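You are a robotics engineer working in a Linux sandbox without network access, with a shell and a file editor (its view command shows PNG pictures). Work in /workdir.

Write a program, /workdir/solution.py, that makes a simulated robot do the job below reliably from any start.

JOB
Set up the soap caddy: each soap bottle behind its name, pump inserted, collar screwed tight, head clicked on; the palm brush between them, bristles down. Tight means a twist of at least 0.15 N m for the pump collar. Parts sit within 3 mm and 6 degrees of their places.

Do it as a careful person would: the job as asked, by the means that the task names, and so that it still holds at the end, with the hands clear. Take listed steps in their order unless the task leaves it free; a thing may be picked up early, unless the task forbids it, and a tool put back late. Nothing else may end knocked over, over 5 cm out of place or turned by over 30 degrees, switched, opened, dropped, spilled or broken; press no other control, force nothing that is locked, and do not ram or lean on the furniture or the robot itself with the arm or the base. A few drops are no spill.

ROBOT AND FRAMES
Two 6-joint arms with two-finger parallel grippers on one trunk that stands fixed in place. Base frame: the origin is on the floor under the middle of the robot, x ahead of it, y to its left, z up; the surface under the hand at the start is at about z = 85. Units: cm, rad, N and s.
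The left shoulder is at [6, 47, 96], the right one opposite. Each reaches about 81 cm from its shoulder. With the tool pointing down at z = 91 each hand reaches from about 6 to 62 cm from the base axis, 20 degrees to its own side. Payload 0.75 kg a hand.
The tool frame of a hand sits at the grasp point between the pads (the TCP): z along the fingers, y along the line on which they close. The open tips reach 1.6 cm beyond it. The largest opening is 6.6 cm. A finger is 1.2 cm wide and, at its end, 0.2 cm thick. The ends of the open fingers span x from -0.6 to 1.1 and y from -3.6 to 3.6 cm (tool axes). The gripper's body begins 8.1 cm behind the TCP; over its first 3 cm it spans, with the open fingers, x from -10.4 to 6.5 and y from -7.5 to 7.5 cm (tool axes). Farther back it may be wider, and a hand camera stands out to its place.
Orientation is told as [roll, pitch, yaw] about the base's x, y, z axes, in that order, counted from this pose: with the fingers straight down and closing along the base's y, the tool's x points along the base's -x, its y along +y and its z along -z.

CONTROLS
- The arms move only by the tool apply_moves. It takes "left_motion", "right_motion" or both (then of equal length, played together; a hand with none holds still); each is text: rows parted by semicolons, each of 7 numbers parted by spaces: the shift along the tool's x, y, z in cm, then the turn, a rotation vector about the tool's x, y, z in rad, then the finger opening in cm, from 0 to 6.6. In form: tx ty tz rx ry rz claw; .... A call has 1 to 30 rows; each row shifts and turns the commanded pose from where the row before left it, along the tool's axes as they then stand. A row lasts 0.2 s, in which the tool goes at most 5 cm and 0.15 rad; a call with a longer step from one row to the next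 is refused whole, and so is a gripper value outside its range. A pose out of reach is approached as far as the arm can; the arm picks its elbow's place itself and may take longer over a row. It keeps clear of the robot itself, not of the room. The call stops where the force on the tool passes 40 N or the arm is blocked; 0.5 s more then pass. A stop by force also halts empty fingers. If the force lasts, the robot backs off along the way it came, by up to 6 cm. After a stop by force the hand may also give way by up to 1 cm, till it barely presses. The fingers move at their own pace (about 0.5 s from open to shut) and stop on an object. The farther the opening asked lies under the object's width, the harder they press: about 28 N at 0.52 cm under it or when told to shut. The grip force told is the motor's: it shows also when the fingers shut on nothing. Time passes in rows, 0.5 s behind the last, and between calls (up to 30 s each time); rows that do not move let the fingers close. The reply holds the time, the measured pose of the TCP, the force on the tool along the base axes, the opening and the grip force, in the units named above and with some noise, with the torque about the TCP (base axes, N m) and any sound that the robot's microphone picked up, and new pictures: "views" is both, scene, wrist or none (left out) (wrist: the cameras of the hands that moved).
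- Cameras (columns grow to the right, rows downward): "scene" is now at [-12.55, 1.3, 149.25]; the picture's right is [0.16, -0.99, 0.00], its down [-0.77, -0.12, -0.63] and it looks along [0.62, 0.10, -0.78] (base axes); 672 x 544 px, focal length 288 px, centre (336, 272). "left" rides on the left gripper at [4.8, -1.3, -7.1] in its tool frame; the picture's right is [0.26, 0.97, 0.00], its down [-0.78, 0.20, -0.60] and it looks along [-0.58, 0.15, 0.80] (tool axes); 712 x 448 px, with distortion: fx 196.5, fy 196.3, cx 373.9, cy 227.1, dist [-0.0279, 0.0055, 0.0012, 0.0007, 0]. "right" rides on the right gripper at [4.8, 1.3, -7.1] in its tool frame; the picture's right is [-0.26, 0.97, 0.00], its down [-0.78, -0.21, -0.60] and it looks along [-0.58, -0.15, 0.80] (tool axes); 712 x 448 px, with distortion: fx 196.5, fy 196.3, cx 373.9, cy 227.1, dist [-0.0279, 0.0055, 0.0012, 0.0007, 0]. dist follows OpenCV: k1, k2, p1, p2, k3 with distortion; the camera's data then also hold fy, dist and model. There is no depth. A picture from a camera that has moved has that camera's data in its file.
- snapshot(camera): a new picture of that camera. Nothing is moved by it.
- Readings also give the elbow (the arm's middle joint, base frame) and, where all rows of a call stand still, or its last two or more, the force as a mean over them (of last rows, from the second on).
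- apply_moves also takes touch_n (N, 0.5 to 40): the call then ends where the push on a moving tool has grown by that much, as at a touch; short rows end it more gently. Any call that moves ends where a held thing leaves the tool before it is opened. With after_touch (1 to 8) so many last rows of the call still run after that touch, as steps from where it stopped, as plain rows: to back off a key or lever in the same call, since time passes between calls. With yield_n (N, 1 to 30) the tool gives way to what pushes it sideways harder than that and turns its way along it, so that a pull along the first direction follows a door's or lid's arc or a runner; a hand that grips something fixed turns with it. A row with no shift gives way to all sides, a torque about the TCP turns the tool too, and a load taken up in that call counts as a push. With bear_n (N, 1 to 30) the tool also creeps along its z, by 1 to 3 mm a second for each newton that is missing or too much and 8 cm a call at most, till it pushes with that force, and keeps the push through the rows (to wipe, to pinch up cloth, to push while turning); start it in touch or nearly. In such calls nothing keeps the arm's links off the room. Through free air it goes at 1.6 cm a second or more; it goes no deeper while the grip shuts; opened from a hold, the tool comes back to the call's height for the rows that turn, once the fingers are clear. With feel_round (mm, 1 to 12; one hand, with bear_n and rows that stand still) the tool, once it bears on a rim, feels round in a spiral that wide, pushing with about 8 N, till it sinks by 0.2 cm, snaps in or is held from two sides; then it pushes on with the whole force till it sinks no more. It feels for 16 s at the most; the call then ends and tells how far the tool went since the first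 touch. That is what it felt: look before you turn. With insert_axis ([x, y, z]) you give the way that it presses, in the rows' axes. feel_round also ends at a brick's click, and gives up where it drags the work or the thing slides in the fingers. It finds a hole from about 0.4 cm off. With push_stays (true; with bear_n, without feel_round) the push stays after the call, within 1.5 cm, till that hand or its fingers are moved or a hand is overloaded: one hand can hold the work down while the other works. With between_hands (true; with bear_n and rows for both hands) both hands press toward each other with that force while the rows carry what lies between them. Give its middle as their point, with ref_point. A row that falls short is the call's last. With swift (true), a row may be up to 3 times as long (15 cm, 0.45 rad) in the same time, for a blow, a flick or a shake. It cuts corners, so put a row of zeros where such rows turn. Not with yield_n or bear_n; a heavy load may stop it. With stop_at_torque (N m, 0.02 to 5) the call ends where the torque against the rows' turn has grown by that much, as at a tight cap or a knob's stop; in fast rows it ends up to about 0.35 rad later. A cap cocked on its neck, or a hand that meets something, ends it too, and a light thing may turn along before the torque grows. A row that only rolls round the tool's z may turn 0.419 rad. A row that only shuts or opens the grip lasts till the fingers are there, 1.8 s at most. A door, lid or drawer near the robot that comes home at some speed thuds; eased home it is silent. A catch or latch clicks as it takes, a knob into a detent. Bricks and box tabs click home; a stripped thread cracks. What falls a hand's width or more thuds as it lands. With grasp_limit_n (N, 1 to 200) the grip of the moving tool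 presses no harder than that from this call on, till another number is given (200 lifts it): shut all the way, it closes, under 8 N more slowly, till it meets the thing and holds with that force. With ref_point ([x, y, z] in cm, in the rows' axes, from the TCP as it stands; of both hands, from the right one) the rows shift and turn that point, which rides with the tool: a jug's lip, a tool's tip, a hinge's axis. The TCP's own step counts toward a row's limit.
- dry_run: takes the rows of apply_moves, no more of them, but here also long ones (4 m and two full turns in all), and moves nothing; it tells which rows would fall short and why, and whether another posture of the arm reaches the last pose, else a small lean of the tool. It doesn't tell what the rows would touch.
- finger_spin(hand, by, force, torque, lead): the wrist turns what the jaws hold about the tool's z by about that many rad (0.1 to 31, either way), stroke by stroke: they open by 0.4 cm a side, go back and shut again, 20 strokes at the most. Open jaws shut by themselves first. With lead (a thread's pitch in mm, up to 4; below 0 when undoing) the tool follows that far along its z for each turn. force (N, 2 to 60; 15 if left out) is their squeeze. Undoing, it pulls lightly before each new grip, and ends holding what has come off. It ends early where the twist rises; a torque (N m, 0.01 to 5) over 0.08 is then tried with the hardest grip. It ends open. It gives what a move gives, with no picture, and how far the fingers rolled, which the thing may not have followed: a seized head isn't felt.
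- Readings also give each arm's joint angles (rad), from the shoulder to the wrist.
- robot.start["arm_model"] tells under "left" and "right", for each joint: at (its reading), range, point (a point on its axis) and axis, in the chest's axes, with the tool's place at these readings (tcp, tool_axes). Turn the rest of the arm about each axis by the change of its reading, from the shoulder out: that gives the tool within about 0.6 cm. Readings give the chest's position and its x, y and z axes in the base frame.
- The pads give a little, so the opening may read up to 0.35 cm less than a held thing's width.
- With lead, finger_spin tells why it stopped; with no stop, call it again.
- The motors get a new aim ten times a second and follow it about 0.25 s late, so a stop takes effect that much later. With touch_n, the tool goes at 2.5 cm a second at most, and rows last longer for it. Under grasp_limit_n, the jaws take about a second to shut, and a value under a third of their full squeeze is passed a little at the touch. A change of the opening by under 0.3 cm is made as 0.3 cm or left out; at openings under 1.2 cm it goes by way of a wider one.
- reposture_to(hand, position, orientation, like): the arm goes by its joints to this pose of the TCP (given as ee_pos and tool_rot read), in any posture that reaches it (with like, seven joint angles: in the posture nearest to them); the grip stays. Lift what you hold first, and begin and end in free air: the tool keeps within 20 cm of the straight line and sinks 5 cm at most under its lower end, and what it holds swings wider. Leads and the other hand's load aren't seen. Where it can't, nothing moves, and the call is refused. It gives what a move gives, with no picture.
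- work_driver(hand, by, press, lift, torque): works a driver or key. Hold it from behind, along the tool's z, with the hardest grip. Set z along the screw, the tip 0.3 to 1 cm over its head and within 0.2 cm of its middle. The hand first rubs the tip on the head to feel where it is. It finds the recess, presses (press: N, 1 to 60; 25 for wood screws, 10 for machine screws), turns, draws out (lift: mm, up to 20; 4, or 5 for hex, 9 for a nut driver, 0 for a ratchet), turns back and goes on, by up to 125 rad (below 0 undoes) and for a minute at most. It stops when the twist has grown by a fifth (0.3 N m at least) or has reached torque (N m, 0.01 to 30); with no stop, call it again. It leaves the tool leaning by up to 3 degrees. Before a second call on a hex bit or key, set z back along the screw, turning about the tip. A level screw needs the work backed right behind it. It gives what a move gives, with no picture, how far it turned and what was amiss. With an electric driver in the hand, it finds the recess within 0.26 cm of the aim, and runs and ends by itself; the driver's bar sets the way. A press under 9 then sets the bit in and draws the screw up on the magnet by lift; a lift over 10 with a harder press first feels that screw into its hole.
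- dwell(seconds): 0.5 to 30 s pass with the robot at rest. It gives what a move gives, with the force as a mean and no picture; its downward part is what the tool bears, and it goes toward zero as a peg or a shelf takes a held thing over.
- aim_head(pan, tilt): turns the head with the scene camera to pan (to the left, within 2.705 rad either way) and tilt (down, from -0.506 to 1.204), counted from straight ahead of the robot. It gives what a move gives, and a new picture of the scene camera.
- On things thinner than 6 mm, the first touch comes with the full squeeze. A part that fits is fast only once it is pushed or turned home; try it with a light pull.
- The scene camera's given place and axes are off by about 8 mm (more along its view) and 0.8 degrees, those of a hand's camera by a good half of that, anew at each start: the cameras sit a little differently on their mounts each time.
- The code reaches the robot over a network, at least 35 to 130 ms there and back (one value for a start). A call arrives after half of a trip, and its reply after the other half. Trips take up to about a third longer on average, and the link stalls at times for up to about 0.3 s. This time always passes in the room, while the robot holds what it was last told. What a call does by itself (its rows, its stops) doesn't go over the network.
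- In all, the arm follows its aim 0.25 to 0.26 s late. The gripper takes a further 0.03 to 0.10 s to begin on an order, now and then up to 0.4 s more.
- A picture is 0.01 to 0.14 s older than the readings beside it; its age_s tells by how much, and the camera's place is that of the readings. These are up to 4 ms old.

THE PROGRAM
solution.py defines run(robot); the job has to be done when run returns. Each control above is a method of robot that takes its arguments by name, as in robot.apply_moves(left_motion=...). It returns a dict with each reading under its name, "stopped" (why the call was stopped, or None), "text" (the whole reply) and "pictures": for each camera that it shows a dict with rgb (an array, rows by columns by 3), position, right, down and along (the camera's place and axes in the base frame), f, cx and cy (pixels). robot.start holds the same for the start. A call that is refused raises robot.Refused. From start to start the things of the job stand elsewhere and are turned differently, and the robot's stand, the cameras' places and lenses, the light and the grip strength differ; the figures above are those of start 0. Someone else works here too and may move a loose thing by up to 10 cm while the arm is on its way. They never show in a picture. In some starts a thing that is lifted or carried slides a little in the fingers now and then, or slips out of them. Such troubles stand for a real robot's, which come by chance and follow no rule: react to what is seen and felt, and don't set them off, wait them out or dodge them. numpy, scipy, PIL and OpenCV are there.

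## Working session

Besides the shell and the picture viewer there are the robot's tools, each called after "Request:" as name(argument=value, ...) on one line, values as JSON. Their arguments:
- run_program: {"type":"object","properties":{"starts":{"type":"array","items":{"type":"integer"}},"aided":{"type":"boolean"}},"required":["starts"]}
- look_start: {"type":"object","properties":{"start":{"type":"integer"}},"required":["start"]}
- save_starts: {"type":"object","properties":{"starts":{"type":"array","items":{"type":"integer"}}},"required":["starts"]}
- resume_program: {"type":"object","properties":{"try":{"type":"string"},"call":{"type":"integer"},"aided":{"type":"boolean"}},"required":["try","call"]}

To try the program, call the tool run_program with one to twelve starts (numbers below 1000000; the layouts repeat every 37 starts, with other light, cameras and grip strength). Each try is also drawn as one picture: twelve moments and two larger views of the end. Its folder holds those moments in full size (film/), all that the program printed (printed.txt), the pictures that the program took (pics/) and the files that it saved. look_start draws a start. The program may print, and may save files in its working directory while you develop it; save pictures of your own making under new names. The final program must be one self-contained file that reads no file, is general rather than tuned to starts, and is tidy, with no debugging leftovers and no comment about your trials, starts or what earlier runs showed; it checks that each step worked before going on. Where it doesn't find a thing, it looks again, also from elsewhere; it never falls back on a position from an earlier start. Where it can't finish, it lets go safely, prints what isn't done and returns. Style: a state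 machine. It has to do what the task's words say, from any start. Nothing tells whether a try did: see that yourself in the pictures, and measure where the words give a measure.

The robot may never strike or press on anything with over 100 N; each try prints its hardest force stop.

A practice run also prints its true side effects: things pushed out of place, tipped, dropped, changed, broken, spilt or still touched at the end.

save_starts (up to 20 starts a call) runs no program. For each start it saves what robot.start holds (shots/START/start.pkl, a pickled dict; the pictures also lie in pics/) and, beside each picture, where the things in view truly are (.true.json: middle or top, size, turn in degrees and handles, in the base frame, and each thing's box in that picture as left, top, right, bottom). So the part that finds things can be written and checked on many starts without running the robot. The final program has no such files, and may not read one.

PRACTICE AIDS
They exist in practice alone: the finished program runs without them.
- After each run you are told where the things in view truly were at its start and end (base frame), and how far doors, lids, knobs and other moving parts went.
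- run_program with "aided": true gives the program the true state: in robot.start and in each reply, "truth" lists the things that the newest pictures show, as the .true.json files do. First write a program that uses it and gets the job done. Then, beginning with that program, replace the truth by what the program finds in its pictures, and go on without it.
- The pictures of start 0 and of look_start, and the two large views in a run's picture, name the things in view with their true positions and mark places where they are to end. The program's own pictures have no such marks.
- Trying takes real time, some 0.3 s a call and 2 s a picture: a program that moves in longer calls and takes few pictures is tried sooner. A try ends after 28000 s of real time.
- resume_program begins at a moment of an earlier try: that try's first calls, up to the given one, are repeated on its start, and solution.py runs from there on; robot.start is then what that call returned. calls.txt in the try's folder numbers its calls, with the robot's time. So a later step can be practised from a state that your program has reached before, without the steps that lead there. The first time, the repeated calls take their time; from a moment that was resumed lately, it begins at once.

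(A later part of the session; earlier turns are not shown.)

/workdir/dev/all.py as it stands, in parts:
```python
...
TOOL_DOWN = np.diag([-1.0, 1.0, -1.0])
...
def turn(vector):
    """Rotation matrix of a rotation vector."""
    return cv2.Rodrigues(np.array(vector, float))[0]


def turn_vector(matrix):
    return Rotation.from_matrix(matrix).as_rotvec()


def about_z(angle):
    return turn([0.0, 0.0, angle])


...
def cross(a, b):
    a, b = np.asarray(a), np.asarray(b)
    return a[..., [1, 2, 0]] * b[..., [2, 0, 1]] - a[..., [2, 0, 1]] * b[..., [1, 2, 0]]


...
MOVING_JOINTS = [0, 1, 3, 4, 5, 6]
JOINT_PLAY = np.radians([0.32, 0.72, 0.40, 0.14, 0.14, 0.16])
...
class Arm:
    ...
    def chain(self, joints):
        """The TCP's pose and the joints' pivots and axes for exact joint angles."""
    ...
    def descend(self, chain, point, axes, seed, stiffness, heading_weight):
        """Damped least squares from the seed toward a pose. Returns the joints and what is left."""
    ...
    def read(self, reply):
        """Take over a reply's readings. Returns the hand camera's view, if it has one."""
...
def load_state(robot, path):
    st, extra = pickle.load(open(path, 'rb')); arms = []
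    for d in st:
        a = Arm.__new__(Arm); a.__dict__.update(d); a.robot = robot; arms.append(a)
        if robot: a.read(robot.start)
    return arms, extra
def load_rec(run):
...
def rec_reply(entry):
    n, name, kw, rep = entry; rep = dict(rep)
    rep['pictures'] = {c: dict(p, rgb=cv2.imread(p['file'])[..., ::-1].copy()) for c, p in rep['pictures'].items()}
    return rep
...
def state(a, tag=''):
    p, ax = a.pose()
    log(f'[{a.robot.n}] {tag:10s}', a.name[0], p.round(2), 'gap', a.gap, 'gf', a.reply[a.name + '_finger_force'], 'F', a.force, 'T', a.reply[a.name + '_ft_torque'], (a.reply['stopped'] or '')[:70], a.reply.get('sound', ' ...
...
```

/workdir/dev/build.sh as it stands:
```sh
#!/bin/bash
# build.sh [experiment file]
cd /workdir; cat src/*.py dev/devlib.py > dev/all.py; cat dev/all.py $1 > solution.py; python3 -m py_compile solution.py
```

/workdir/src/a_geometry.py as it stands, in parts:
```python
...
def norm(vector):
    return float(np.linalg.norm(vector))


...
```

```bash
cd /workdir; cat dev/devlib.py; cat dev/t16.py; cat dev/grid.py
```

```text
import pickle, time
np.set_printoptions(precision=3, suppress=True, linewidth=170)
def log(*a): print(*a, file=open('log.txt', 'a'))
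class Rec:
    def __init__(s, robot):
        s._r = robot; s.start = robot.start; s.Refused = robot.Refused; s.n = 0; s.f = open('rec.pkl', 'wb'); s.dump('start', {}, robot.start)
    def dump(s, name, kw, rep):
        r = dict(rep); r['pictures'] = {c: {k: v for k, v in p.items() if k != 'rgb'} for c, p in (rep.get('pictures') or {}).items()}
        pickle.dump((s.n, name, kw, r), s.f); s.f.flush()
    def __getattr__(s, name):
        def call(**kw):
            rep = getattr(s._r, name)(**kw); s.n += 1; s.dump(name, kw, rep); s.last = rep
            return rep
        return call
def things(rep, name):
    return sorted([t for t in rep['truth'] if name in t['name']], key=lambda t: -t['centre'][1])
def park(arm):
    p = np.array([30, 42 * arm.side, 116.])
    at, ax = arm.pose()
    if at[2] < 110:
        path = arm.line(np.r_[at[:2], 110], step=3)
        if path: arm.follow(path)
    arm.follow(arm.sweep(arm.posture(p, leaning(arm.heading_to(p), 0.3))))
def quick_calibration(robot, n):
    arms = [Arm(robot, 'left'), Arm(robot, 'right')]
    t = things(robot.start, 'caddy')[0]
    cal = Calibration(arms, np.r_[t['centre'][:2], np.radians(t['yaw'])])
    for a in arms: park(a)
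    for a in arms:
        for q in calibration_postures(a, cal.caddy, n):
            a.follow(a.sweep(q))
            t0 = time.time(); ok = cal.add(a.look()); log(robot.n, a.name, ok, cal.fits[-1], a.errors, '%.1f' % (time.time() - t0))
        park(a)
    log(cal.fits, cal.caddy, cal.first_caddy, cal.bias); log(np.sqrt(np.diag(cal.covariance)))
    # express in the true frame
    d = cal.first_caddy - cal.caddy
    for a in arms:
        c = np.r_[cal.caddy[:2], 0]; s = a.shoulder + a.errors[6:9]
        a.errors[6:9] += about_z(d[2]) @ (s - c) + c + np.r_[d[:2], 0] - s; a.errors[0] += d[2] * a.hinges[0, 2]
    cal.caddy = cal.first_caddy.copy()
    save_state(arms, cal.caddy)
    return arms, cal
def save_state(arms, extra=None, name='state.pkl'):
    pickle.dump(([{k: v for k, v in a.__dict__.items() if k not in ('robot', 'reply')} for a in arms], extra), open(name, 'wb'))
def load_state(robot, path):
    st, extra = pickle.load(open(path, 'rb')); arms = []
    for d in st:
        a = Arm.__new__(Arm); a.__dict__.update(d); a.robot = robot; arms.append(a)
        if robot: a.read(robot.start)
    return arms, extra
def load_rec(run):
    import glob, os
    out = []; f = open(run + '/rec.pkl', 'rb')
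    try:
        while True: out.append(pickle.load(f))
    except EOFError: pass
    files = {c: sorted(glob.glob(f'{run}/pics/*_{c}.png'), key=lambda p: int(os.path.basename(p).split('_')[0])) for c in ('left', 'right', 'scene')}
    used = dict.fromkeys(files, 0)
    for n, name, kw, rep in out:
        for c, p in rep['pictures'].items():
            p['file'] = files[c][used[c]] if used[c] < len(files[c]) else None; used[c] += 1
    return out
def rec_reply(entry):
    n, name, kw, rep = entry; rep = dict(rep)
    rep['pictures'] = {c: dict(p, rgb=cv2.imread(p['file'])[..., ::-1].copy()) for c, p in rep['pictures'].items()}
    return rep
def view_posture(a, target, dist, elev, heading=None, clear=6.0, n=1500, up=(-0.75, -0.3)):
    """a posture whose camera looks at target from about dist, elevation elev"""
    rnd = np.random.default_rng(0); off, rot = a.mount(); best = None
    for _ in range(n):
        h = a.heading_to(target) + rnd.uniform(-.8, .8) if heading is None else heading + rnd.uniform(-.1, .1)
        cam = target + dist * np.array([-np.cos(h) * np.cos(elev), -np.sin(h) * np.cos(elev), np.sin(elev)])
        ax = leaning(h + rnd.uniform(-.6, .6), rnd.uniform(0, 2.0), rnd.uniform(-.3, .3))
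        x, y, z = (target - cam) @ ax @ rot
        if z < 0 or abs(x) > .4 * z or not up[0] * z < y < up[1] * z: continue
        p = cam - ax @ off
        if (np.array([[6.5, 0, -7], [0, 0, 1.6], [3, 7.5, -8], [3, -7.5, -8]]) @ ax.T + p)[:, 2].min() < COUNTER + clear: continue
        q = a.posture(p, ax)
        if q is not None: return q
def go(a, p, ax, high=112, **kw):
    at = a.pose()[0]
    for h in np.arange(high, at[2] + 1, -2):
        path = a.line(np.r_[at[:2], h], step=3)
        if path: a.follow(path); break
    a.follow(a.sweep(a.posture(np.r_[p[:2], max(high, p[2])], ax)))
    if p[2] < high: a.follow(a.line(p, ax, step=2), rest=1, **kw)
def tr(t): return {k: v for k, v in t.items() if k not in ('box', 'name')}
def state(a, tag=''):
    p, ax = a.pose()
    log(f'[{a.robot.n}] {tag:10s}', a.name[0], p.round(2), 'gap', a.gap, 'gf', a.reply[a.name + '_finger_force'], 'F', a.force, 'T', a.reply[a.name + '_ft_torque'], (a.reply['stopped'] or '')[:70], a.reply.get('sound', '') or '')
def truth(robot, *names):
    rep = robot.snapshot(camera='scene')
    for n in names:
        for t in things(rep, n): log('   ', t['name'], t['centre'], 'yaw', t.get('yaw'), 'tilt', t.get('tilt'), t['foot_top_z'], {k: v for k, v in t.items() if k not in ('name', 'centre', 'yaw', 'tilt', 'foot_top_z', 'size', 'box')} or '')
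    return rep
def hole(caddy, k): return np.r_[caddy[:2] + 7.5 * k * np.array([np.cos(caddy[2]), np.sin(caddy[2])]), 85.4]
def brief(robot, near, *names):
    rep = robot.snapshot(camera='scene'); out = ''
    for n in names:
        ts = things(rep, n)
        if not ts: out += f' | {n} unseen'; continue
        t = min(ts, key=lambda t: norm(np.array(t['centre'][:2]) - near[:2])); out += f" | {n} {t['centre']} y{t.get('yaw'):.0f} t{t.get('tilt')} {t['foot_top_z']}"
    log('     ', out); return rep
KINDS = {'soap caddy': 'caddy', 'pump stand': 'stand', 'dish soap bottle': 'dish bottle', 'hand soap bottle': 'hand bottle', 'pump insert': 'insert', 'pump collar': 'collar', 'pump head': 'head', 'palm brush': 'brush'}
def true_things(ts):
    out = []
    for t in ts:
        if t['name'] in KINDS:
            k = KINDS[t['name']]; yaw = np.radians(t['yaw'] - (90 if k == 'head' else 0)); ax = about_z(yaw)
            out.append(Thing(k, np.r_[t['centre'][:2], t['foot_top_z'][0]] - (1.2 * ax[:, 0] if k == 'head' else 0), ax))
    return out
def closeup(v, thing, others=(), size=300, span=None, gam=.7, centre=None):
    """upright virtual view of a thing with its outline"""
    c = thing.on_axis(thing.shape.height / 2) if centre is None else centre; span = span or max(thing.shape.height / 2, thing.shape.radius) * 1.25
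    z = unit(c - v.position); x = unit(cross(z, UP)); y = cross(z, x); U, V = np.meshgrid(np.linspace(-span, span, size), np.linspace(-span, span, size))
    px = v.project(c + U[..., None] * x + V[..., None] * y).astype(np.float32)
    im = (255 * (cv2.remap(v.rgb, px[..., 0], px[..., 1], cv2.INTER_CUBIC) / 255.) ** gam).astype(np.uint8)[..., ::-1].copy()
    p = thing.outline(v, others)[0]; p = p[v.sees(p)]; d = p - v.position; d = d * (norm(c - v.position) / (d @ z))[:, None]
    for a, b in zip(d @ x, d @ y): cv2.circle(im, (int(((a + span) / 2 / span * (size - 1)) * 16), int(((b + span) / 2 / span * (size - 1)) * 16)), 12, (0, 0, 255), -1, cv2.LINE_AA, 4)
    return im
def sheet(ims, cols, name='/workdir/dev/g.png'):
    ims = list(ims) + [0 * ims[0]] * (-len(ims) % cols)
    cv2.imwrite(name, np.vstack([np.hstack(ims[k:k + cols]) for k in range(0, len(ims), cols)]))
from all import *
(L,R),caddy=load_state(None,'../runs/009_start1/state.pkl')
r11=load_rec('../runs/011_start1'); r=load_rec('../runs/009_start1')+r11
W=true_things([e for e in r11 if e[1]=='snapshot'][0][3]['truth'])
views=[a.read(rec_reply(e)) for e in r[1:] for a in (L,R) if a.name in e[3]['pictures']]
ims=[]
for t in W:
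    if t.kind=='caddy': continue
    vs=[v for v in views if norm(v.position-t.foot)<32 and v.sees(t.outline(v,W)[0]).sum()>max(20,.6*len(t.outline(v,W)[0]))]
    vs.sort(key=lambda v:norm(v.position-t.on_axis(t.shape.height/2))); f0=t.foot.copy(); t0=time.time()
    sh=fit(t,vs[:8],W,[.5,.5,.02,0,0,.1 if t.shape.boxes.size else 0]); print(t.kind,len(vs),'share %.2f'%sh,t.foot-f0,'%.2fs'%(time.time()-t0))
    if sum(o.kind==t.kind for o in W[:W.index(t)])==0: ims+=[closeup(v,t,W,380) for v in vs[:2]]
sheet(ims,5)
import sys,cv2,numpy as np,os
# grid.py out cols scale [crop=x0,y0,x1,y1] [rot] files...
out,cols,sc=sys.argv[1],int(sys.argv[2]),float(sys.argv[3]);fs=sys.argv[4:]
crop=None;rot=False;gam=1
while fs[0].startswith(('crop=','rot','gam=')):
    if fs[0].startswith('crop='): crop=list(map(int,fs[0][5:].split(',')))
    elif fs[0].startswith('gam='): gam=float(fs[0][4:])
    else: rot=True
    fs=fs[1:]
ims=[]
for f in fs:
    im=cv2.imread(f)
    if crop: im=im[crop[1]:crop[3],crop[0]:crop[2]]
    if rot and 'scene' not in f: im=im[::-1,::-1]
    if gam!=1: im=(255*(im/255.)**gam).astype(np.uint8)
    im=cv2.resize(im,None,fx=sc,fy=sc,interpolation=cv2.INTER_CUBIC if sc>1 else cv2.INTER_AREA)
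    cv2.putText(im,os.path.basename(f)[:-4],(3,14),0,.5,(0,255,255),1)
    ims.append(im)
H=max(i.shape[0] for i in ims);W=max(i.shape[1] for i in ims)
G=np.zeros((H*((len(ims)+cols-1)//cols),W*cols,3),np.uint8)
for k,i in enumerate(ims): G[k//cols*H:k//cols*H+i.shape[0],k%cols*W:k%cols*W+i.shape[1]]=i
cv2.imwrite(out,G)
```

View /workdir/start0/pics/000_scene.png

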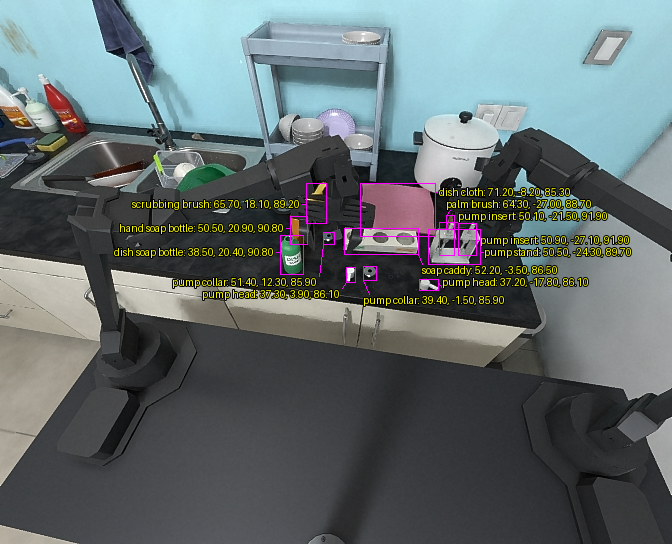

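```bash
cd /workdir; python3 - <<'E'
import json
d=json.load(open('shots/1/pics/000_scene.true.json'))
for t in d['things']: print(t)
E
ls shots/1/pics; ls runs/011_start1 runs/011_start1/pics; cat runs/011_start1/calls.txt | cut -c1-150 | head -20
```

```text
{'name': 'soap caddy', 'centre': [43.2, 7.5, 86.5], 'size': [22.0, 7.0, 3.0], 'yaw': -87.0, 'tilt': 0, 'foot_top_z': [85.0, 88.0], 'box': [263, 223, 334, 251]}
{'name': 'dish soap bottle', 'centre': [32.6, 29.3, 90.8], 'size': [5.2, 5.2, 11.6], 'yaw': -65.0, 'tilt': 0, 'foot_top_z': [85.0, 96.6], 'box': [204, 242, 234, 278]}
{'name': 'pump insert', 'centre': [43.7, -14.6, 91.9], 'size': [2.5, 2.5, 12.1], 'yaw': -74.0, 'tilt': 0, 'foot_top_z': [85.9, 98.0], 'box': [366, 204, 374, 234]}
{'name': 'hand soap bottle', 'centre': [42.7, 28.0, 90.8], 'size': [5.2, 5.2, 11.6], 'yaw': 165.0, 'tilt': 0, 'foot_top_z': [85.0, 96.6], 'box': [216, 215, 243, 250]}
{'name': 'pump insert', 'centre': [45.2, -20.0, 91.9], 'size': [2.5, 2.5, 12.1], 'yaw': -74.0, 'tilt': 0, 'foot_top_z': [85.9, 98.0], 'box': [382, 210, 391, 230]}
{'name': 'palm brush', 'centre': [31.7, -11.2, 88.7], 'size': [4.4, 4.4, 7.4], 'yaw': -87.0, 'tilt': 0, 'foot_top_z': [85.0, 92.4], 'box': [354, 247, 369, 271]}
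{'name': 'pump collar', 'centre': [34.9, 12.5, 85.9], 'size': [3.4, 3.4, 1.8], 'yaw': 97.0, 'tilt': 0, 'foot_top_z': [85.0, 86.8], 'box': [276, 253, 288, 266]}
{'name': 'pump head', 'centre': [31.8, 7.5, 86.1], 'size': [2.4, 4.8, 2.2], 'yaw': -93.0, 'tilt': 0, 'foot_top_z': [85.0, 87.2], 'box': [295, 258, 303, 273]}
{'name': 'pump collar', 'centre': [32.7, 17.9, 85.9], 'size': [3.4, 3.4, 1.8], 'yaw': -94.0, 'tilt': 0, 'foot_top_z': [85.0, 86.8], 'box': [257, 260, 270, 273]}
{'name': 'pump head', 'centre': [31.8, 1.6, 86.1], 'size': [2.4, 4.8, 2.2], 'yaw': -60.0, 'tilt': 0, 'foot_top_z': [85.0, 87.2], 'box': [312, 258, 324, 271]}
{'name': 'pump stand', 'centre': [44.4, -17.3, 89.7], 'size': [11.0, 6.0, 9.4], 'yaw': -74.0, 'tilt': 0, 'foot_top_z': [85.0, 94.4], 'box': [356, 208, 397, 244]}
{'name': 'scrubbing brush', 'centre': [60.7, 28.1, 89.2], 'size': [16.3, 6.3, 8.4], 'yaw': -20.0, 'tilt': 0, 'foot_top_z': [85.0, 93.4], 'handles': [[59.8, 28.4, 92.5]], 'box': [224, 179, 247, 217]}
000_left.json
000_left.png
000_left.true.json
000_right.json
000_right.png
000_right.true.json
000_scene.json
000_scene.png
000_scene.true.json
runs/011_start1:
calls.txt
film
film.png
log.txt
pics
printed.txt
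rec.pkl
solution.py

runs/011_start1/pics:
150_scene.json
150_scene.png
153_left.json
153_left.png
158_left.json
158_left.png
164_right.json
164_right.png
168_right.json
168_right.png
173_right.json
173_right.png
178_right.json
178_right.png
1 1.1 s apply_moves
2 3.8 s apply_moves
3 6.8 s apply_moves
4 9.8 s apply_moves
5 10.5 s apply_moves
6 12.1 s apply_moves
7 12.9 s apply_moves
8 14.3 s apply_moves
9 15.1 s apply_moves
10 17.4 s apply_moves
11 18.2 s apply_moves
12 20.8 s apply_moves
13 21.6 s apply_moves
14 23.4 s apply_moves
15 24.1 s apply_moves
16 26.2 s apply_moves
17 26.9 s apply_moves
18 29.0 s apply_moves
19 29.8 s apply_moves
20 32.0 s apply_moves
```

View /workdir/dev/g.png

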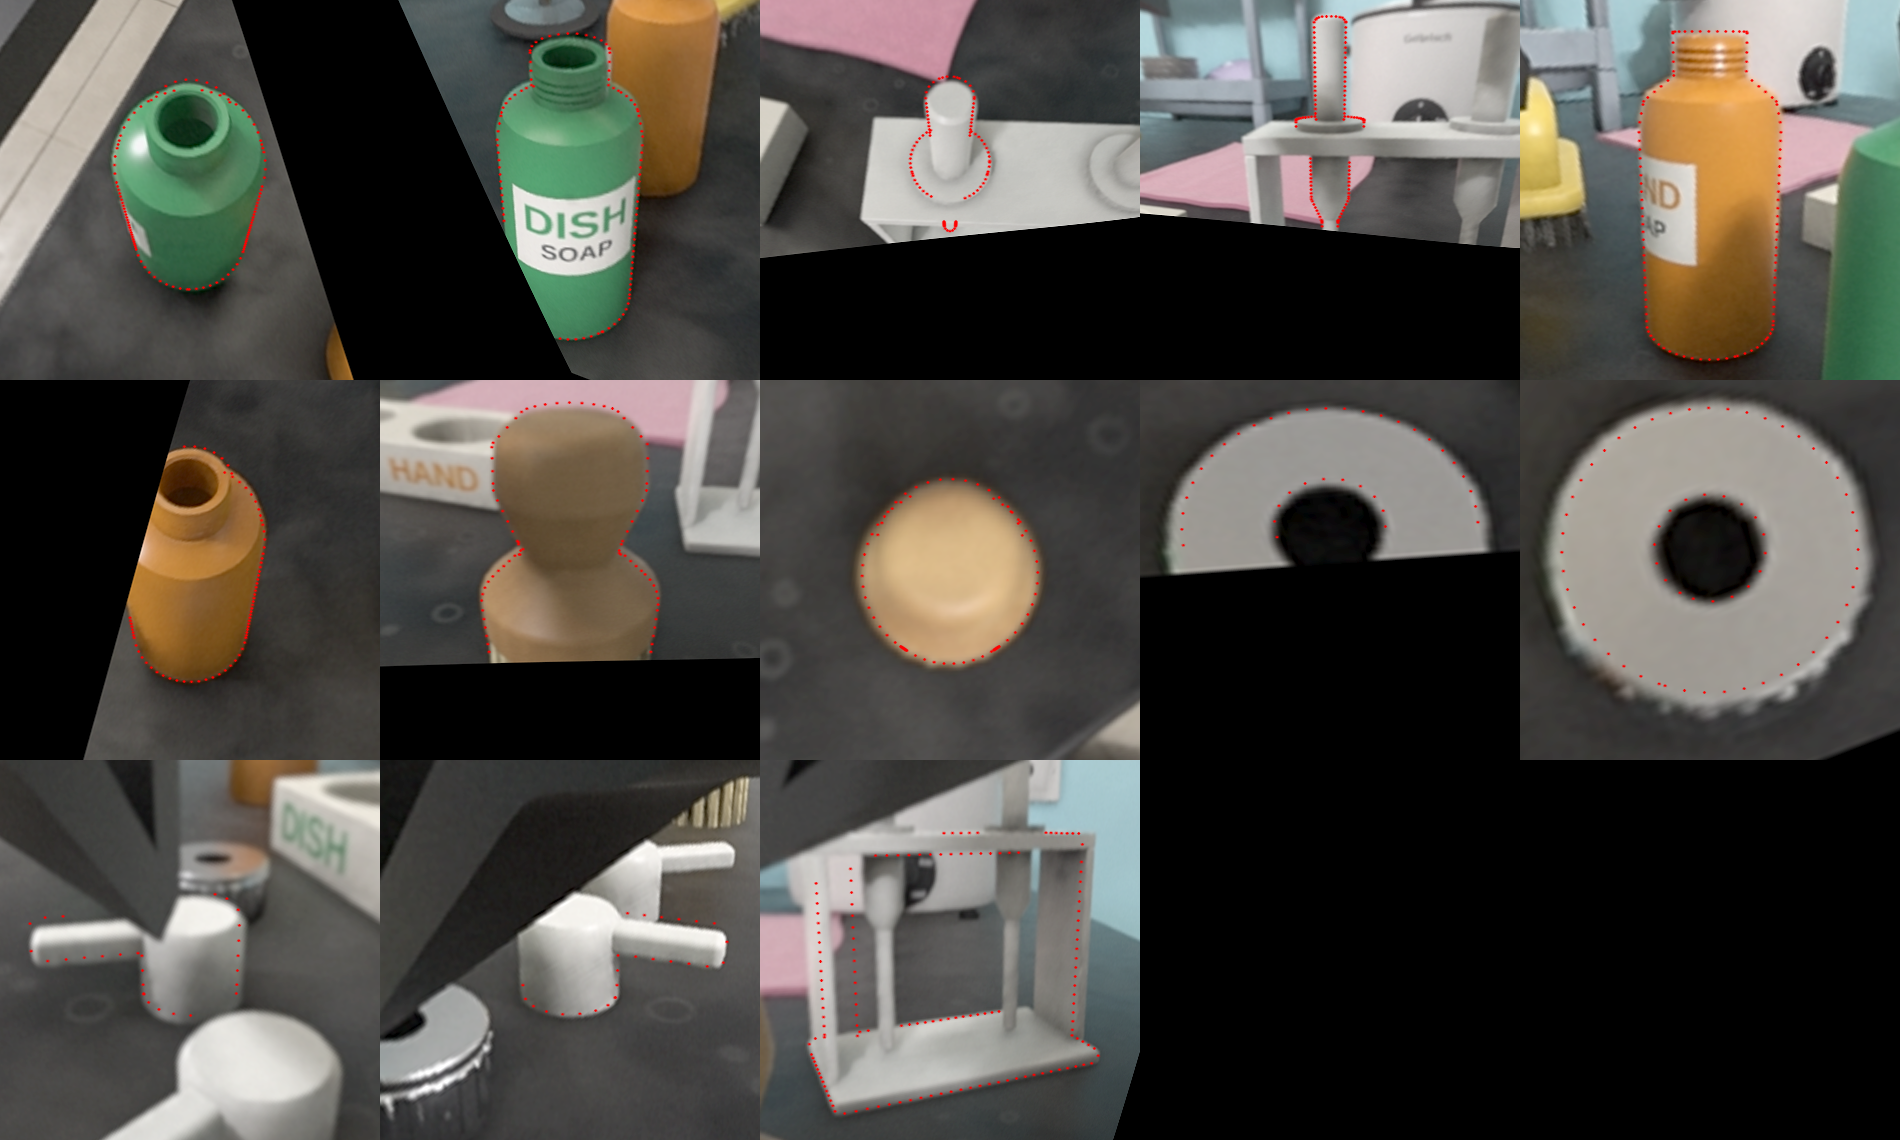

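```bash
cd /workdir; for r in 012 014 016 018; do echo "=== $r"; sed -n '/^def run/,$p' runs/${r}_start1/solution.py; done
```

```text
=== 012
def run(robot):
    robot = Rec(robot)
    (L, R), caddy = load_state(robot, '/workdir/runs/009_start1/state.pkl')
    park(L); park(R); L.grip(6.6); R.grip(6.6)
    rep = robot.snapshot(camera='scene')
    for name, k, lean in (('hand soap', 1, .7), ('dish soap', -1, .5)):
        c = np.array(things(rep, name)[0]['centre']); p = np.r_[c[:2], 93.]
        ax = leaning(L.heading_to(p) - (.6 if k == 1 else 0), lean)
        go(L, p + [0, 0, 6], ax); L.follow(L.line(p, ax), rest=1); state(L, 'at')
        L.grip(0); state(L, 'shut'); p0 = L.pose()[0]
        L.follow(L.line(p + [0, 0, 8], ax), rest=2); state(L, 'lifted'); L.look(); truth(robot, name)
        h = hole(caddy, k); t = np.r_[h[:2], p0[2] + 3.8]
        ax = leaning(L.heading_to(t), lean)
        go(L, t + [0, 0, 2], ax, high=108); L.follow(L.line(t, ax), rest=2); state(L, 'over'); L.look(); truth(robot, name); log(h)
        L.follow(L.line(t - [0, 0, 4.5], ax, step=.4), touch_n=6); state(L, 'down'); L.look(); truth(robot, name, 'caddy')
        L.grip(6.6); L.follow(L.line(L.pose()[0] + [0, 0, 12], ax, step=2)); truth(robot, name, 'caddy')
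    park(L)
    rep = robot.snapshot(camera='scene')
    for j, name, lean in ((0, 'dish soap', 1.1), (1, 'hand soap', .7)):
        c = np.array(things(rep, 'insert')[j]['centre']); p = np.r_[c[:2], 97.2]
        ax = leaning(.2, lean); R.opening = 3.
        go(R, p + [0, 0, 4], ax); R.follow(R.line(p, ax), rest=1); state(R, 'at')
        R.grip(0); state(R, 'shut'); p0 = R.pose()[0]
        R.follow(R.line(p + [0, 0, 13], ax), rest=2); state(R, 'lifted'); R.look(); truth(robot, 'insert')
        b = np.array(things(rep, name)[0]['centre']); t = np.r_[b[:2], p0[2] + 11.8]
        ax = leaning(R.heading_to(t), lean)
        R.follow(R.sweep(R.posture(t + [0, 0, 1.5], ax))); R.follow(R.line(t, ax), rest=2); state(R, 'over'); R.look(); truth(robot, 'insert', name)
        R.follow(R.line(t - [0, 0, 10.5], ax, step=.4), touch_n=6); state(R, 'down'); R.look(); truth(robot, 'insert', name)
        R.grip(3); R.follow(R.line(R.pose()[0] + [0, 0, 7], ax, step=2)); truth(robot, 'insert', name, 'caddy')
    park(R); save_state([L, R], caddy)
=== 014
def run(robot):
    robot = Rec(robot)
    (L, R), caddy = load_state(robot, '/workdir/runs/009_start1/state.pkl')
    t = np.array([42.7, 14.9, 98.6])
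    def turns(n, d=.2):
        for k in range(n):
            L.send([f'0 0 0 0 0 {d} 0'] * 2 + ['0 0 0 0 0 0 0'] * 2); state(L, 'turn'); brief(robot, t, 'collar', 'dish soap')
    L.send(['0 0 -1.0 0 0 0 0'] * 2); state(L, 'ease')
    L.send(['0 0 0 0 0 0 4.4'] * 2 + ['0 0 0 0 0 -.4 4.4'] * 11); state(L, 'back'); brief(robot, t, 'collar', 'dish soap')
    L.grip(0); state(L, 'shut')
    L.send(['0 0 0.02 0 0 0.3 0'] * 10); state(L, 'turn'); brief(robot, t, 'collar', 'dish soap')
    turns(5)
    L.send(['0 0 0 0 0 0 4.4'] * 2 + ['0 0 0 0 0 -.4 4.4'] * 12); state(L, 'back'); brief(robot, t, 'collar', 'dish soap')
    L.grip(0); state(L, 'shut')
    turns(8)
=== 016
def run(robot):
    robot = Rec(robot)
    (L, R), caddy = load_state(robot, '/workdir/runs/009_start1/state.pkl')
    t = np.array([42.7, 14.9, 98.6])
    def turns(n, d=.2):
        for k in range(n):
            L.send([f'0 0 0 0 0 {d} 0'] * 2 + ['0 0 0 0 0 0 0'] * 2); state(L, 'turn'); brief(robot, t, 'collar', 'dish soap')
    L.send(['0 0 -1.0 0 0 0 0'] * 2)
    L.send(['0 0 0 0 0 0 4.4'] * 2 + ['0 0 -.15 0 0 -.4 4.4'] * 11)
    L.grip(0); state(L, 'shut'); L.send(['0 0 .5 0 0 0 0'] * 5 + ['0 0 0 0 0 0 0'] * 2); state(L, 'press')
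    turns(9)
    log(robot.last['text'][-300:])
    L.send(['0 0 .4 0 0 0 0'] * 3 + ['0 0 0 0 0 0 0'] * 2); state(L, 'press')
    turns(3)
    L.look()
=== 018
def run(robot):
    robot = Rec(robot)
    (L, R), caddy = load_state(robot, '/workdir/runs/009_start1/state.pkl')
    t = np.array([42.7, 14.9, 98.5])
    L.grip(4.6); R.grip(6.6); L.follow(L.line(t + [0, 0, 7], L.pose()[1]))
    p, ax = R.pose(); R.follow(R.line(p - 7 * ax[:, 2], ax)); park(R); park(L)
    rep = brief(robot, t, 'collar', 'dish soap', 'insert')
    h = things(rep, 'head')[0]; s = np.radians(h['yaw'] - 90); c = np.array(h['centre']) - 1.2 * np.array([np.cos(s), np.sin(s), 0]); p = np.r_[c[:2], 86.9]
    ax = leaning(s - np.pi - .3 + 2 * np.pi, .5); L.opening = 4.
    go(L, p + [0, 0, 4], ax); L.follow(L.line(p, ax), rest=1); L.settle(p, ax, .15, 3); state(L, 'at')
    L.grip(0); state(L, 'shut'); p0 = L.pose()[0]
    L.follow(L.line(np.r_[p[:2], 106], ax, step=2), rest=1); state(L, 'lifted'); L.look(); brief(robot, p, 'head')
    b = np.array(things(rep, 'insert')[0]['centre']); t = np.r_[b[:2], p0[2] + 16.6]
    ax = leaning(-0.5, .5)
    L.follow(L.sweep(L.posture(t + [0, 0, 1.5], ax))); L.follow(L.line(t, ax), rest=1); L.settle(t, ax, .12, 4); state(L, 'over'); L.look(); brief(robot, t, 'head', 'insert')
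    for k in range(7):
        L.follow(L.line(np.r_[t[:2], L.pose()[0][2] - .8], ax, step=.3), rest=2); state(L, 'down'); log([l for l in robot.last['text'].split('\n') if 'sound' in l or 'click' in l]); brief(robot, t, 'head', 'insert')
    L.look()
```

```bash
cd /workdir; cut -c1-190 runs/016_start1/log.txt | head -50; python3 - <<'E'
import pickle,numpy as np
s=pickle.load(open('shots/1/start.pkl','rb'))
np.set_printoptions(precision=3,suppress=True)
for k,v in s['arm_model']['left'].items(): print(k,np.array(v).tolist())
print([k for k in s.keys()])
E
```

```text
[3] shut       l [42.39 14.75 98.74] gap 3.35 gf 33.5 F [-1.92  1.64 -0.15] T [0.05, 0.03, -0.03]  
[4] press      l [42.77 14.54 98.6 ] gap 3.32 gf 32.5 F [ 0.23  1.7  18.62] T [0.12, 0.18, 0.02]  
[5] turn       l [42.72 14.55 98.55] gap 3.32 gf 32.0 F [-0.37  1.56 18.86] T [0.07, 0.17, 0.07]  
       | collar [42.7, 14.7, 97.2] y49 t1 [96.2, 98.1] | dish soap [42.7, 14.8, 91.6] y-91 t1 [85.8, 97.5]
[7] turn       l [42.65 14.6  98.53] gap 3.32 gf 32.5 F [-1.57  2.4  18.03] T [0.07, 0.17, 0.08]  
       | collar [42.7, 14.8, 97.1] y26 t1 [96.2, 98.1] | dish soap [42.7, 14.8, 91.6] y-91 t1 [85.8, 97.5]
[9] turn       l [42.62 14.65 98.5 ] gap 3.32 gf 32.5 F [-3.29  3.38 18.02] T [0.13, 0.13, 0.06]  
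       | collar [42.8, 14.8, 97.1] y3 t1 [96.2, 98.0] | dish soap [42.7, 14.8, 91.6] y-92 t1 [85.8, 97.5]
[11] turn       l [42.63 14.72 98.49] gap 3.32 gf 32.3 F [-4.44  4.71 17.91] T [0.12, 0.02, 0.2]  
       | collar [42.8, 14.8, 97.1] y-19 t1 [96.2, 98.1] | dish soap [42.8, 14.9, 91.6] y-100 t1 [85.8, 97.5]
[13] turn       l [42.66 14.72 98.49] gap 3.32 gf 31.9 F [-2.93  3.27 18.77] T [0.13, 0.03, 0.13]  
       | collar [42.9, 14.7, 97.1] y-42 t2 [96.2, 98.1] | dish soap [42.8, 14.9, 91.7] y-123 t2 [85.7, 97.6]
[15] turn       l [42.69 14.73 98.51] gap 3.32 gf 32.7 F [-3.38  3.72 17.87] T [0.01, -0.06, 0.14]  
       | collar [42.9, 14.6, 97.2] y-64 t2 [96.2, 98.1] | dish soap [42.8, 14.8, 91.7] y-145 t2 [85.8, 97.6]
[17] turn       l [42.69 14.72 98.5 ] gap 3.32 gf 32.7 F [-2.95  3.07 18.51] T [0.05, 0.04, 0.15]  
       | collar [42.8, 14.5, 97.2] y-87 t3 [96.2, 98.2] | dish soap [42.8, 14.8, 91.7] y-167 t3 [85.8, 97.6]
[19] turn       l [42.67 14.67 98.51] gap 3.32 gf 31.7 F [-1.48  1.49 19.11] T [0.04, 0.23, 0.1]  
       | collar [42.8, 14.4, 97.2] y-109 t3 [96.2, 98.2] | dish soap [42.7, 14.7, 91.7] y171 t3 [85.7, 97.7]
[21] turn       l [42.63 14.65 98.5 ] gap 3.32 gf 32.2 F [-1.82  2.1  18.06] T [-0.05, 0.26, 0.17]  
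       | collar [42.7, 14.4, 97.2] y-132 t3 [96.2, 98.2] | dish soap [42.7, 14.7, 91.7] y148 t3 [85.7, 97.7]
taken
[23] press      l [42.75 14.6  98.39] gap 3.32 gf 32.5 F [-1.69  2.69 27.44] T [0.02, 0.29, 0.15]  
[24] turn       l [42.77 14.71 98.3 ] gap 3.32 gf 33.0 F [-3.58  4.61 23.45] T [0.07, 0.34, 0.2]  
       | collar [42.7, 14.5, 97.2] y-154 t3 [96.2, 98.2] | dish soap [42.7, 14.7, 91.7] y126 t3 [85.7, 97.7]
[26] turn       l [42.85 14.99 98.09] gap 3.29 gf 31.7 F [-4.56  7.15 22.8 ] T [0.21, 0.24, 0.19]  
       | collar [42.7, 14.8, 97.1] y-175 t1 [96.2, 98.0] | dish soap [42.7, 14.9, 91.6] y105 t1 [85.8, 97.4]
[28] turn       l [42.92 15.   98.05] gap 3.29 gf 32.1 F [-2.34  4.56 25.88] T [0.33, 0.22, 0.2]  
       | collar [42.8, 14.9, 97.1] y162 t0 [96.2, 98.0] | dish soap [42.7, 14.9, 91.6] y82 t0 [85.8, 97.4]
at [1.04266, 0.1768, 0.0, 1.32156, 0.00105, 1.66539, 1.0383]
range [[-3.05433, 3.05433], [-1.81514, 1.22173], [0.0, 0.0], [0.03491, 3.10669], [-3.05433, 3.05433], [-1.8326, 2.19911], [-3.05433, 3.05433]]
point [[6.0, 47.0, -4.8], [6.0, 47.0, 0.0], [6.0, 47.0, 0.0], [11.61, 37.38, 28.49], [21.67, 20.15, 29.93], [26.69, 11.54, 30.66], [26.57, 11.73, 20.19]]
axis [[0.0, 0.0, -1.0], [0.8637, 0.5039, 0.0], [0.0, 0.0, 0.0], [0.8637, 0.5039, 0.0], [-0.5026, 0.8615, -0.0725], [0.8638, 0.5039, -0.001], [0.012, -0.0185, 0.9998]]
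slides [False, False, False, False, False, False, False]
tcp [26.46, 11.91, 10.69]
tool_axes [[-0.9999, 0.0035, 0.0113], [0.0037, 0.9998, 0.0185], [-0.0112, 0.0185, -0.9998]]
['stopped', 'text', 'clock', 'left_ee_pos', 'left_tool_rot', 'left_wrist_force', 'left_ft_torque', 'left_finger_gap', 'left_finger_force', 'left_joint angles', 'left_elbow', 'right_ee_pos', 'right_tool_rot', 'right_wrist_force', 'right_ft_torque', 'right_finger_gap', 'right_finger_force', 'right_joint angles', 'right_elbow', 'chest position', 'chest axes', 'head pan, tilt', 'pictures', 'arm_model']
```

```bash
cd /workdir/dev; bash build.sh; cat > t17.py <<'E'
from all import *
def Rz(a): return about_z(a)
def Ry(a): return turn([0,a,0])
r=load_rec('../runs/009_start1')
s=r[0][3]
for k,v in s['arm_model']['right'].items():
    if k in('at','axis','range'): print(k,np.array(v).tolist())
def fk(q,side):
    sg=-side
    A=Rz(sg*q[0]); sh=np.array([6,47*side,0.])
    el=sh+A@Ry(q[1]+0.19596)@[0,0,30.585]; B=A@Ry(q[1]+q[2]); w=el+B@[0,0,30.]
    C=B@Rz(sg*q[3])@Ry(q[4])@Rz(sg*q[5]); return w+C[:,2]*20,C
E=[];M=[]
for n,name,kw,rep in r:
    for a,side in(('left',1),('right',-1)):
        q=np.array(rep[a+'_joint angles'])[MOVING_JOINTS]; p,C=fk(q,side)
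        ch=np.array(rep['chest axes']).T; p=ch@p+rep['chest position']; C=ch@C
        ax=Rotation.from_euler("xyz", rep[a + "_tool_rot"]).as_matrix() @ TOOL_DOWN
        E.append(np.r_[p-rep[a+'_ee_pos'],turn_vector(C@ax.T)*1000])
        if a in rep['pictures'] and a=='left':
            pc=rep['pictures'][a]; A=np.array([pc['right'],pc['down'],pc['along']]).T
            M.append(np.r_[ax.T@(np.array(pc['position'])-rep[a+'_ee_pos']),turn_vector(ax.T@A)*1000,turn_vector(C.T@A)*1000])
E=np.array(E);print(E.mean(0),E.std(0),np.abs(E).max(0)); M=np.array(M); print(M.std(0)); print(r[5][3]['pictures'], r[5][3]['chest position'],r[50][3]['chest position'],r[50][3]['chest axes'])
import glob
print([pickle.load(open(f'../shots/{k}/start.pkl','rb'))['chest position'] for k in range(0,37,6)])
# stiffness
(L,R),_=load_state(None,'../runs/009_start1/state.pkl')
D=[]
for run in ['013','014','015','016','017','018']:
    rec=load_rec(f'../runs/{run}_start1'); a=L; a.read(rec_reply(rec[0]) if 0 else dict(rec[0][3],pictures={}))
    p,ax=a.chain(a.joints)[:2]; prev=None
    for n,name,kw,rep in rec[1:]:
        if name!='apply_moves' or 'left_motion' not in kw: continue
        q0=a.joints.copy(); a.read(dict(rep,pictures={}))
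        for row in kw['left_motion'].split(';'):
            v=np.array(row.split(),float); p=p+ax@v[:3]; ax=ax@turn(v[3:6])
        if rep['stopped'] or len(kw)>2 : p,ax=a.chain(a.joints)[:2]; prev=None; continue
        cmd=a.descend(a.chain,p,ax,a.joints,0.,20.)[0]
        at,_,piv,hin=a.chain(a.joints); J=np.vstack([cross(hin,at-piv).T/100,hin.T])
        tau=J.T@np.r_[a.force,rep['left_ft_torque']]; cur=np.r_[cmd-a.joints,tau]
        if prev is not None and np.abs(a.joints-q0)[:5].max()<.1: D.append(cur-prev)
        prev=cur
D=np.array(D); print(len(D))
for k in range(6):
    x,y=D[:,k],D[:,6+k]; K=-(x@y)/(x@x); print(k,'K %.1f'%K,'resid %.3f'%np.std(y+K*x),'std %.3f'%y.std(), 'friction %.2f'%(K*JOINT_PLAY[k]))
E
python3 t17.py
```

```text
at [1.0554, 0.32236, 0.0, 0.96482, 0.00087, 1.8771, 1.05086]
range [[-3.05433, 3.05433], [-1.81514, 1.22173], [0.0, 0.0], [0.03491, 3.10669], [-3.05433, 3.05433], [-1.8326, 2.19911], [-3.05433, 3.05433]]
axis [[0.0, 0.0, 1.0], [-0.8701, 0.4928, 0.0], [0.0, 0.0, 0.0], [-0.8701, 0.4928, 0.0], [0.4731, 0.8354, 0.2798], [-0.8703, 0.4926, 0.0009], [-0.0119, -0.0193, -0.9997]]
[ 0.004  0.001 -0.019 -0.371  0.559 -0.008] [0.025 0.023 0.037 1.123 1.344 1.284] [0.061 0.082 0.137 3.149 4.495 3.164]
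[0.035 0.037 0.017 0.925 0.814 0.51  0.868 0.851 0.853]
{'left': {'position': array([ 32.37,  18.86, 109.02]), 'right': array([ 0.678,  0.734, -0.042]), 'down': array([ 0.409, -0.33 ,  0.851]), 'along': array([ 0.611, -0.594, -0.523]), 'f': 196.5, 'cx': 373.9, 'cy': 227.1, 'fy': 196.3, 'dist': array([-0.028,  0.005,  0.001,  0.001,  0.   ]), 'model': 'radial', 'age_s': 0.041, 'file': '../runs/009_start1/pics/006_left.png'}} [0.0, -0.0, 96.01] [0.0, -0.0, 96.01] [[1.0, 0.0, 0.0], [0.0, 1.0, 0.0], [0.0, 0.0, 1.0]]
[[0.02, -0.02, 95.99], [-0.01, 0.01, 95.99], [-0.01, 0.0, 96.01], [0.0, -0.01, 95.99], [0.0, 0.0, 96.01], [0.01, 0.01, 96.02], [-0.01, 0.02, 96.0]]
118
0 K 32.0 resid 0.269 std 0.287 friction 0.18
1 K 148.5 resid 1.521 std 2.050 friction 1.87
2 K 135.8 resid 0.803 std 1.370 friction 0.95
3 K 10.1 resid 0.146 std 0.149 friction 0.02
4 K 15.3 resid 0.431 std 0.439 friction 0.04
5 K 4.1 resid 0.049 std 0.058 friction 0.01
```

```bash
cd /workdir/dev; cat > t18.py <<'E'
from all import *
(L,R),_=load_state(None,'../runs/009_start1/state.pkl')
np.set_printoptions(precision=2, suppress=True, linewidth=170)
for run in ['018']:
    rec=load_rec(f'../runs/{run}_start1'); a=L; a.read(dict(rec[0][3],pictures={}))
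    p,ax=a.chain(a.joints)[:2]; prev=None
    for n,name,kw,rep in rec[1:]:
        if name!='apply_moves' or 'left_motion' not in kw: continue
        q0=a.joints.copy(); a.read(dict(rep,pictures={}))
        for row in kw['left_motion'].split(';'):
            v=np.array(row.split(),float); p=p+ax@v[:3]; ax=ax@turn(v[3:6])
        cmd=a.descend(a.chain,p,ax,a.joints,0.,20.)[0]
        at,_,piv,hin=a.chain(a.joints); J=np.vstack([cross(hin,at-piv).T/100,hin.T])
        tau=J.T@np.r_[a.force,rep['left_ft_torque']]
        print(n,np.degrees(cmd-a.joints),tau,'S' if rep['stopped'] else '', (p-at))
E
python3 t18.py
```

```text
1 [-0.04 -0.03  0.24 -0.03 -0.41  0.43] [ 0.15  0.23  0.79 -0.12  0.46  0.04]  [ 0.07  0.04 -0.1 ]
3 [-0.79 -0.67 -0.57 -0.23  0.26  0.84] [ 0.41  0.6   0.43  0.01  0.02 -0.02]  [0.44 0.57 0.86]
7 [-0.66  0.6  -0.77 -0.26  0.26  1.01] [ 0.82  0.09  0.96  0.09  0.82 -0.06]  [ 0.62  0.38 -0.11]
8 [ 1.4   0.22 -0.56 -2.14  1.08  2.96] [ 0.15  0.14 -0.46  0.19 -0.46  0.  ]  [-0.18  0.2   0.1 ]
10 [-0.36  1.44 -1.94  0.35  0.77  0.58] [ 0.07  0.19  0.93  0.15  0.74 -0.02]  [ 0.43 -0.38 -0.11]
11 [0.23 0.6  0.07 0.35 0.65 0.88] [ 0.2  -0.83 -0.61 -0.04 -0.07 -0.  ]  [-0.31  0.17 -0.63]
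12 [-0.19  0.73 -0.16  1.36  0.68 -0.59] [-0.07 -0.39 -0.2   0.    0.01  0.03]  [-0.16  0.3  -0.68]
13 [-0.87  0.55 -0.54  1.48  0.11 -0.91] [ 0.26 -0.06  0.84  0.16  0.44 -0.  ]  [ 0.41  0.18 -0.3 ]
14 [-0.7  -0.79  0.19  0.82  0.34 -0.14] [ 0.09  0.72 -0.38  0.02 -0.41  0.02]  [0.32 0.41 0.46]
15 [-0.07 -0.8   0.41  0.64  0.23  0.37] [-0.16  0.09 -0.85 -0.17 -0.48 -0.02]  [-0.14  0.21  0.37]
16 [-0.22 -0.68  0.05  1.42  0.56 -0.39] [-0.   -0.07 -0.85 -0.17 -0.4  -0.04]  [-0.1   0.19  0.37]
17 [-0.87 -0.03 -1.61  0.74  1.17 -0.15] [-0.34  1.05  0.77 -0.01  0.09  0.02]  [0.5  0.21 0.86]
18 [-0.82  0.01 -1.62  0.63  1.24 -0.05] [ 0.09  0.81  0.52  0.12 -0.02  0.04]  [0.49 0.21 0.83]
20 [-0.41 -0.22 -0.05 -0.21  0.22  0.38] [ 0.75 -0.11 -1.13  0.21 -0.73  0.02]  [0.21 0.37 0.19]
21 [ 0.24  0.64  0.13 -0.74  0.47  1.39] [-0.13 -0.19 -0.32 -0.06 -0.11 -0.02]  [-0.06  0.09 -0.68]
22 [ 0.17 -0.48 -0.06 -0.41  0.77  1.21] [-0.42 -0.17 -1.18 -0.21 -0.76 -0.03]  [-0.2   0.19  0.34]
23 [-0.43 -0.46 -0.72 -0.54  0.54  1.06] [-0.32  1.02  0.8  -0.02  0.16  0.06]  [0.38 0.37 0.81]
24 [-0.42 -0.47 -0.66 -0.55  0.48  1.08] [0.17 0.83 0.72 0.16 0.18 0.07]  [0.37 0.37 0.78]
26 [-0.44  0.59  0.55 -0.47  0.21  1.39] [ 0.03 -1.35 -1.42 -0.09 -0.47 -0.05]  [ 0.18  0.53 -0.89]
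28 [-0.3   0.38  0.39 -0.37  0.58  1.19] [ 0.12 -1.91 -2.49 -0.12 -1.   -0.05]  [ 0.04  0.48 -0.67]
30 [ 0.13  1.51  0.27 -0.2   1.17  0.98] [-0.26 -3.73 -3.08 -0.25 -0.84  0.02]  [-0.25  0.21 -1.63]
32 [0.1  2.09 0.75 0.27 1.16 0.7 ] [-0.45 -6.5  -4.89 -0.42 -0.94 -0.02]  [-0.44  0.24 -2.45]
34 [0.1  2.23 1.14 0.41 1.2  0.81] [-0.48 -7.49 -5.57 -0.51 -1.04 -0.02]  [-0.61  0.35 -2.82]
36 [0.15 2.6  1.76 0.35 1.23 1.16] [ -0.74 -10.61  -8.17  -0.73  -1.77  -0.1 ]  [-0.82  0.53 -3.55]
38 [0.12 3.12 2.11 0.38 1.64 1.18] [ -0.64 -12.97 -10.33  -0.81  -2.32  -0.09]  [-1.01  0.74 -4.26]
40 [0.12 3.12 2.11 0.38 1.64 1.18] [ -0.72 -13.21 -10.41  -0.84  -2.32  -0.09]  [-1.01  0.74 -4.26]
```

```bash
cd /workdir/dev; cat > lay.py <<'E'
import json,glob,numpy as np
def layout(k):
    seen=[]
    for f in sorted(glob.glob(f'/workdir/shots/{k}/pics/*.true.json')):
        for t in json.load(open(f))['things']:
            if not any(s['name']==t['name'] and np.allclose(s['centre'],t['centre'],atol=.3) for s in seen): seen.append(t)
    return seen
if __name__=='__main__':
    ext={}
    for k in range(37):
        T=layout(k); sb=[t for t in T if 'scrub' in t['name']]; out=f'{k} n={len(T)} '
        for t in T: ext.setdefault(t['name'],[]).append(t['centre'])
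        if sb:
            s=sb[0]; c,a=np.array(s['centre'][:2]),np.radians(s['yaw']); R=np.array([[np.cos(a),-np.sin(a)],[np.sin(a),np.cos(a)]])
            ds=[(np.linalg.norm(np.maximum(np.abs((np.array(t['centre'][:2])-c)@R)-np.array(s['size'][:2])/2,0)),t['name']) for t in T if t is not s and 'cloth' not in t['name']]
            d=min(ds)
            if d[0]<9: print(out,s['centre'][:2],s['yaw'],'%.1f %s'%d)
        if k in (5,7,25): print(k,[(t['centre'],t['yaw']) for t in T if 'caddy' in t['name']])
    for n,v in ext.items(): print(n,len(v),np.min(v,0),np.max(v,0))
E
python3 lay.py; python3 grid.py g.png 3 2 crop=170,130,490,320 gam=.8 ../shots/{5,7,25,3,6,17}/pics/000_scene.png
```

```text
0 n=13  [65.7, 18.1] -20.0 7.1 hand soap bottle
2 n=14  [60.7, 18.1] -20.0 7.5 sink stopper
3 n=11  [65.7, 28.1] -20.0 8.8 hand soap bottle
4 n=12  [60.7, 18.1] -20.0 7.6 hand soap bottle
5 [([52.4, 6.4, 86.5], 89.0)]
7 n=12  [60.7, 28.1] -20.0 7.7 hand soap bottle
7 [([43.3, 4.7, 86.5], 90.0)]
8 n=12  [60.7, 33.1] -20.0 8.3 hand soap bottle
10 n=12  [60.7, 23.1] -20.0 7.7 hand soap bottle
12 n=14  [60.7, 28.1] -20.0 7.5 sink stopper
15 n=14  [60.7, 33.1] -20.0 7.5 sink stopper
16 n=13  [65.7, 28.1] -20.0 7.5 sink stopper
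17 n=13  [65.7, 33.1] -20.0 7.5 sink stopper
20 n=14  [60.7, 33.1] -20.0 7.5 sink stopper
22 n=12  [60.7, 38.1] -20.0 8.3 hand soap bottle
23 n=12  [60.7, 28.1] -20.0 6.2 pump collar
25 n=12  [60.7, 23.1] -20.0 5.8 hand soap bottle
25 [([45.2, 4.3, 86.5], 95.0)]
26 n=14  [65.7, 18.1] -20.0 8.6 hand soap bottle
27 n=14  [60.7, 18.1] -20.0 7.5 sink stopper
29 n=12  [60.7, 23.1] -20.0 7.7 hand soap bottle
30 n=14  [60.7, 33.1] -20.0 7.5 sink stopper
33 n=15  [60.7, 18.1] -20.0 7.5 sink stopper
35 n=14  [60.7, 38.1] -20.0 7.5 sink stopper
36 n=16  [60.7, 18.1] -20.0 6.6 hand soap bottle
soap caddy 37 [42.5 -4.2 86.5] [57.7 17.4 86.5]
dish soap bottle 37 [31.9 18.  90.8] [52.2 54.2 90.8]
pump insert 74 [ 33.5 -32.   91.9] [56.9 -2.2 91.9]
hand soap bottle 37 [32.  12.8 90.8] [55.1 37.6 90.8]
palm brush 37 [ 31.7 -37.7  88.7] [73.5 -1.6 88.7]
pump collar 74 [31.2 -1.5 85.9] [51.4 30.1 85.9]
pump head 74 [ 30.8 -19.7  86.1] [50.8 15.  86.1]
pump stand 34 [ 34.  -29.4  89.7] [55.7 -5.  89.7]
scrubbing brush 30 [60.7 18.1 89.2] [65.7 38.1 89.2]
dish cloth 14 [66.2 -8.2 85.3] [71.2 11.8 85.3]
sink stopper 11 [59.  30.  86.9] [64.  50.  86.9]
rice cooker heat dial 4 [ 73.3 -26.   90.2] [ 78.3 -21.   90.2]
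rice cooker lid 1 [ 86.3 -26.  106.5] [ 86.3 -26.  106.5]
```

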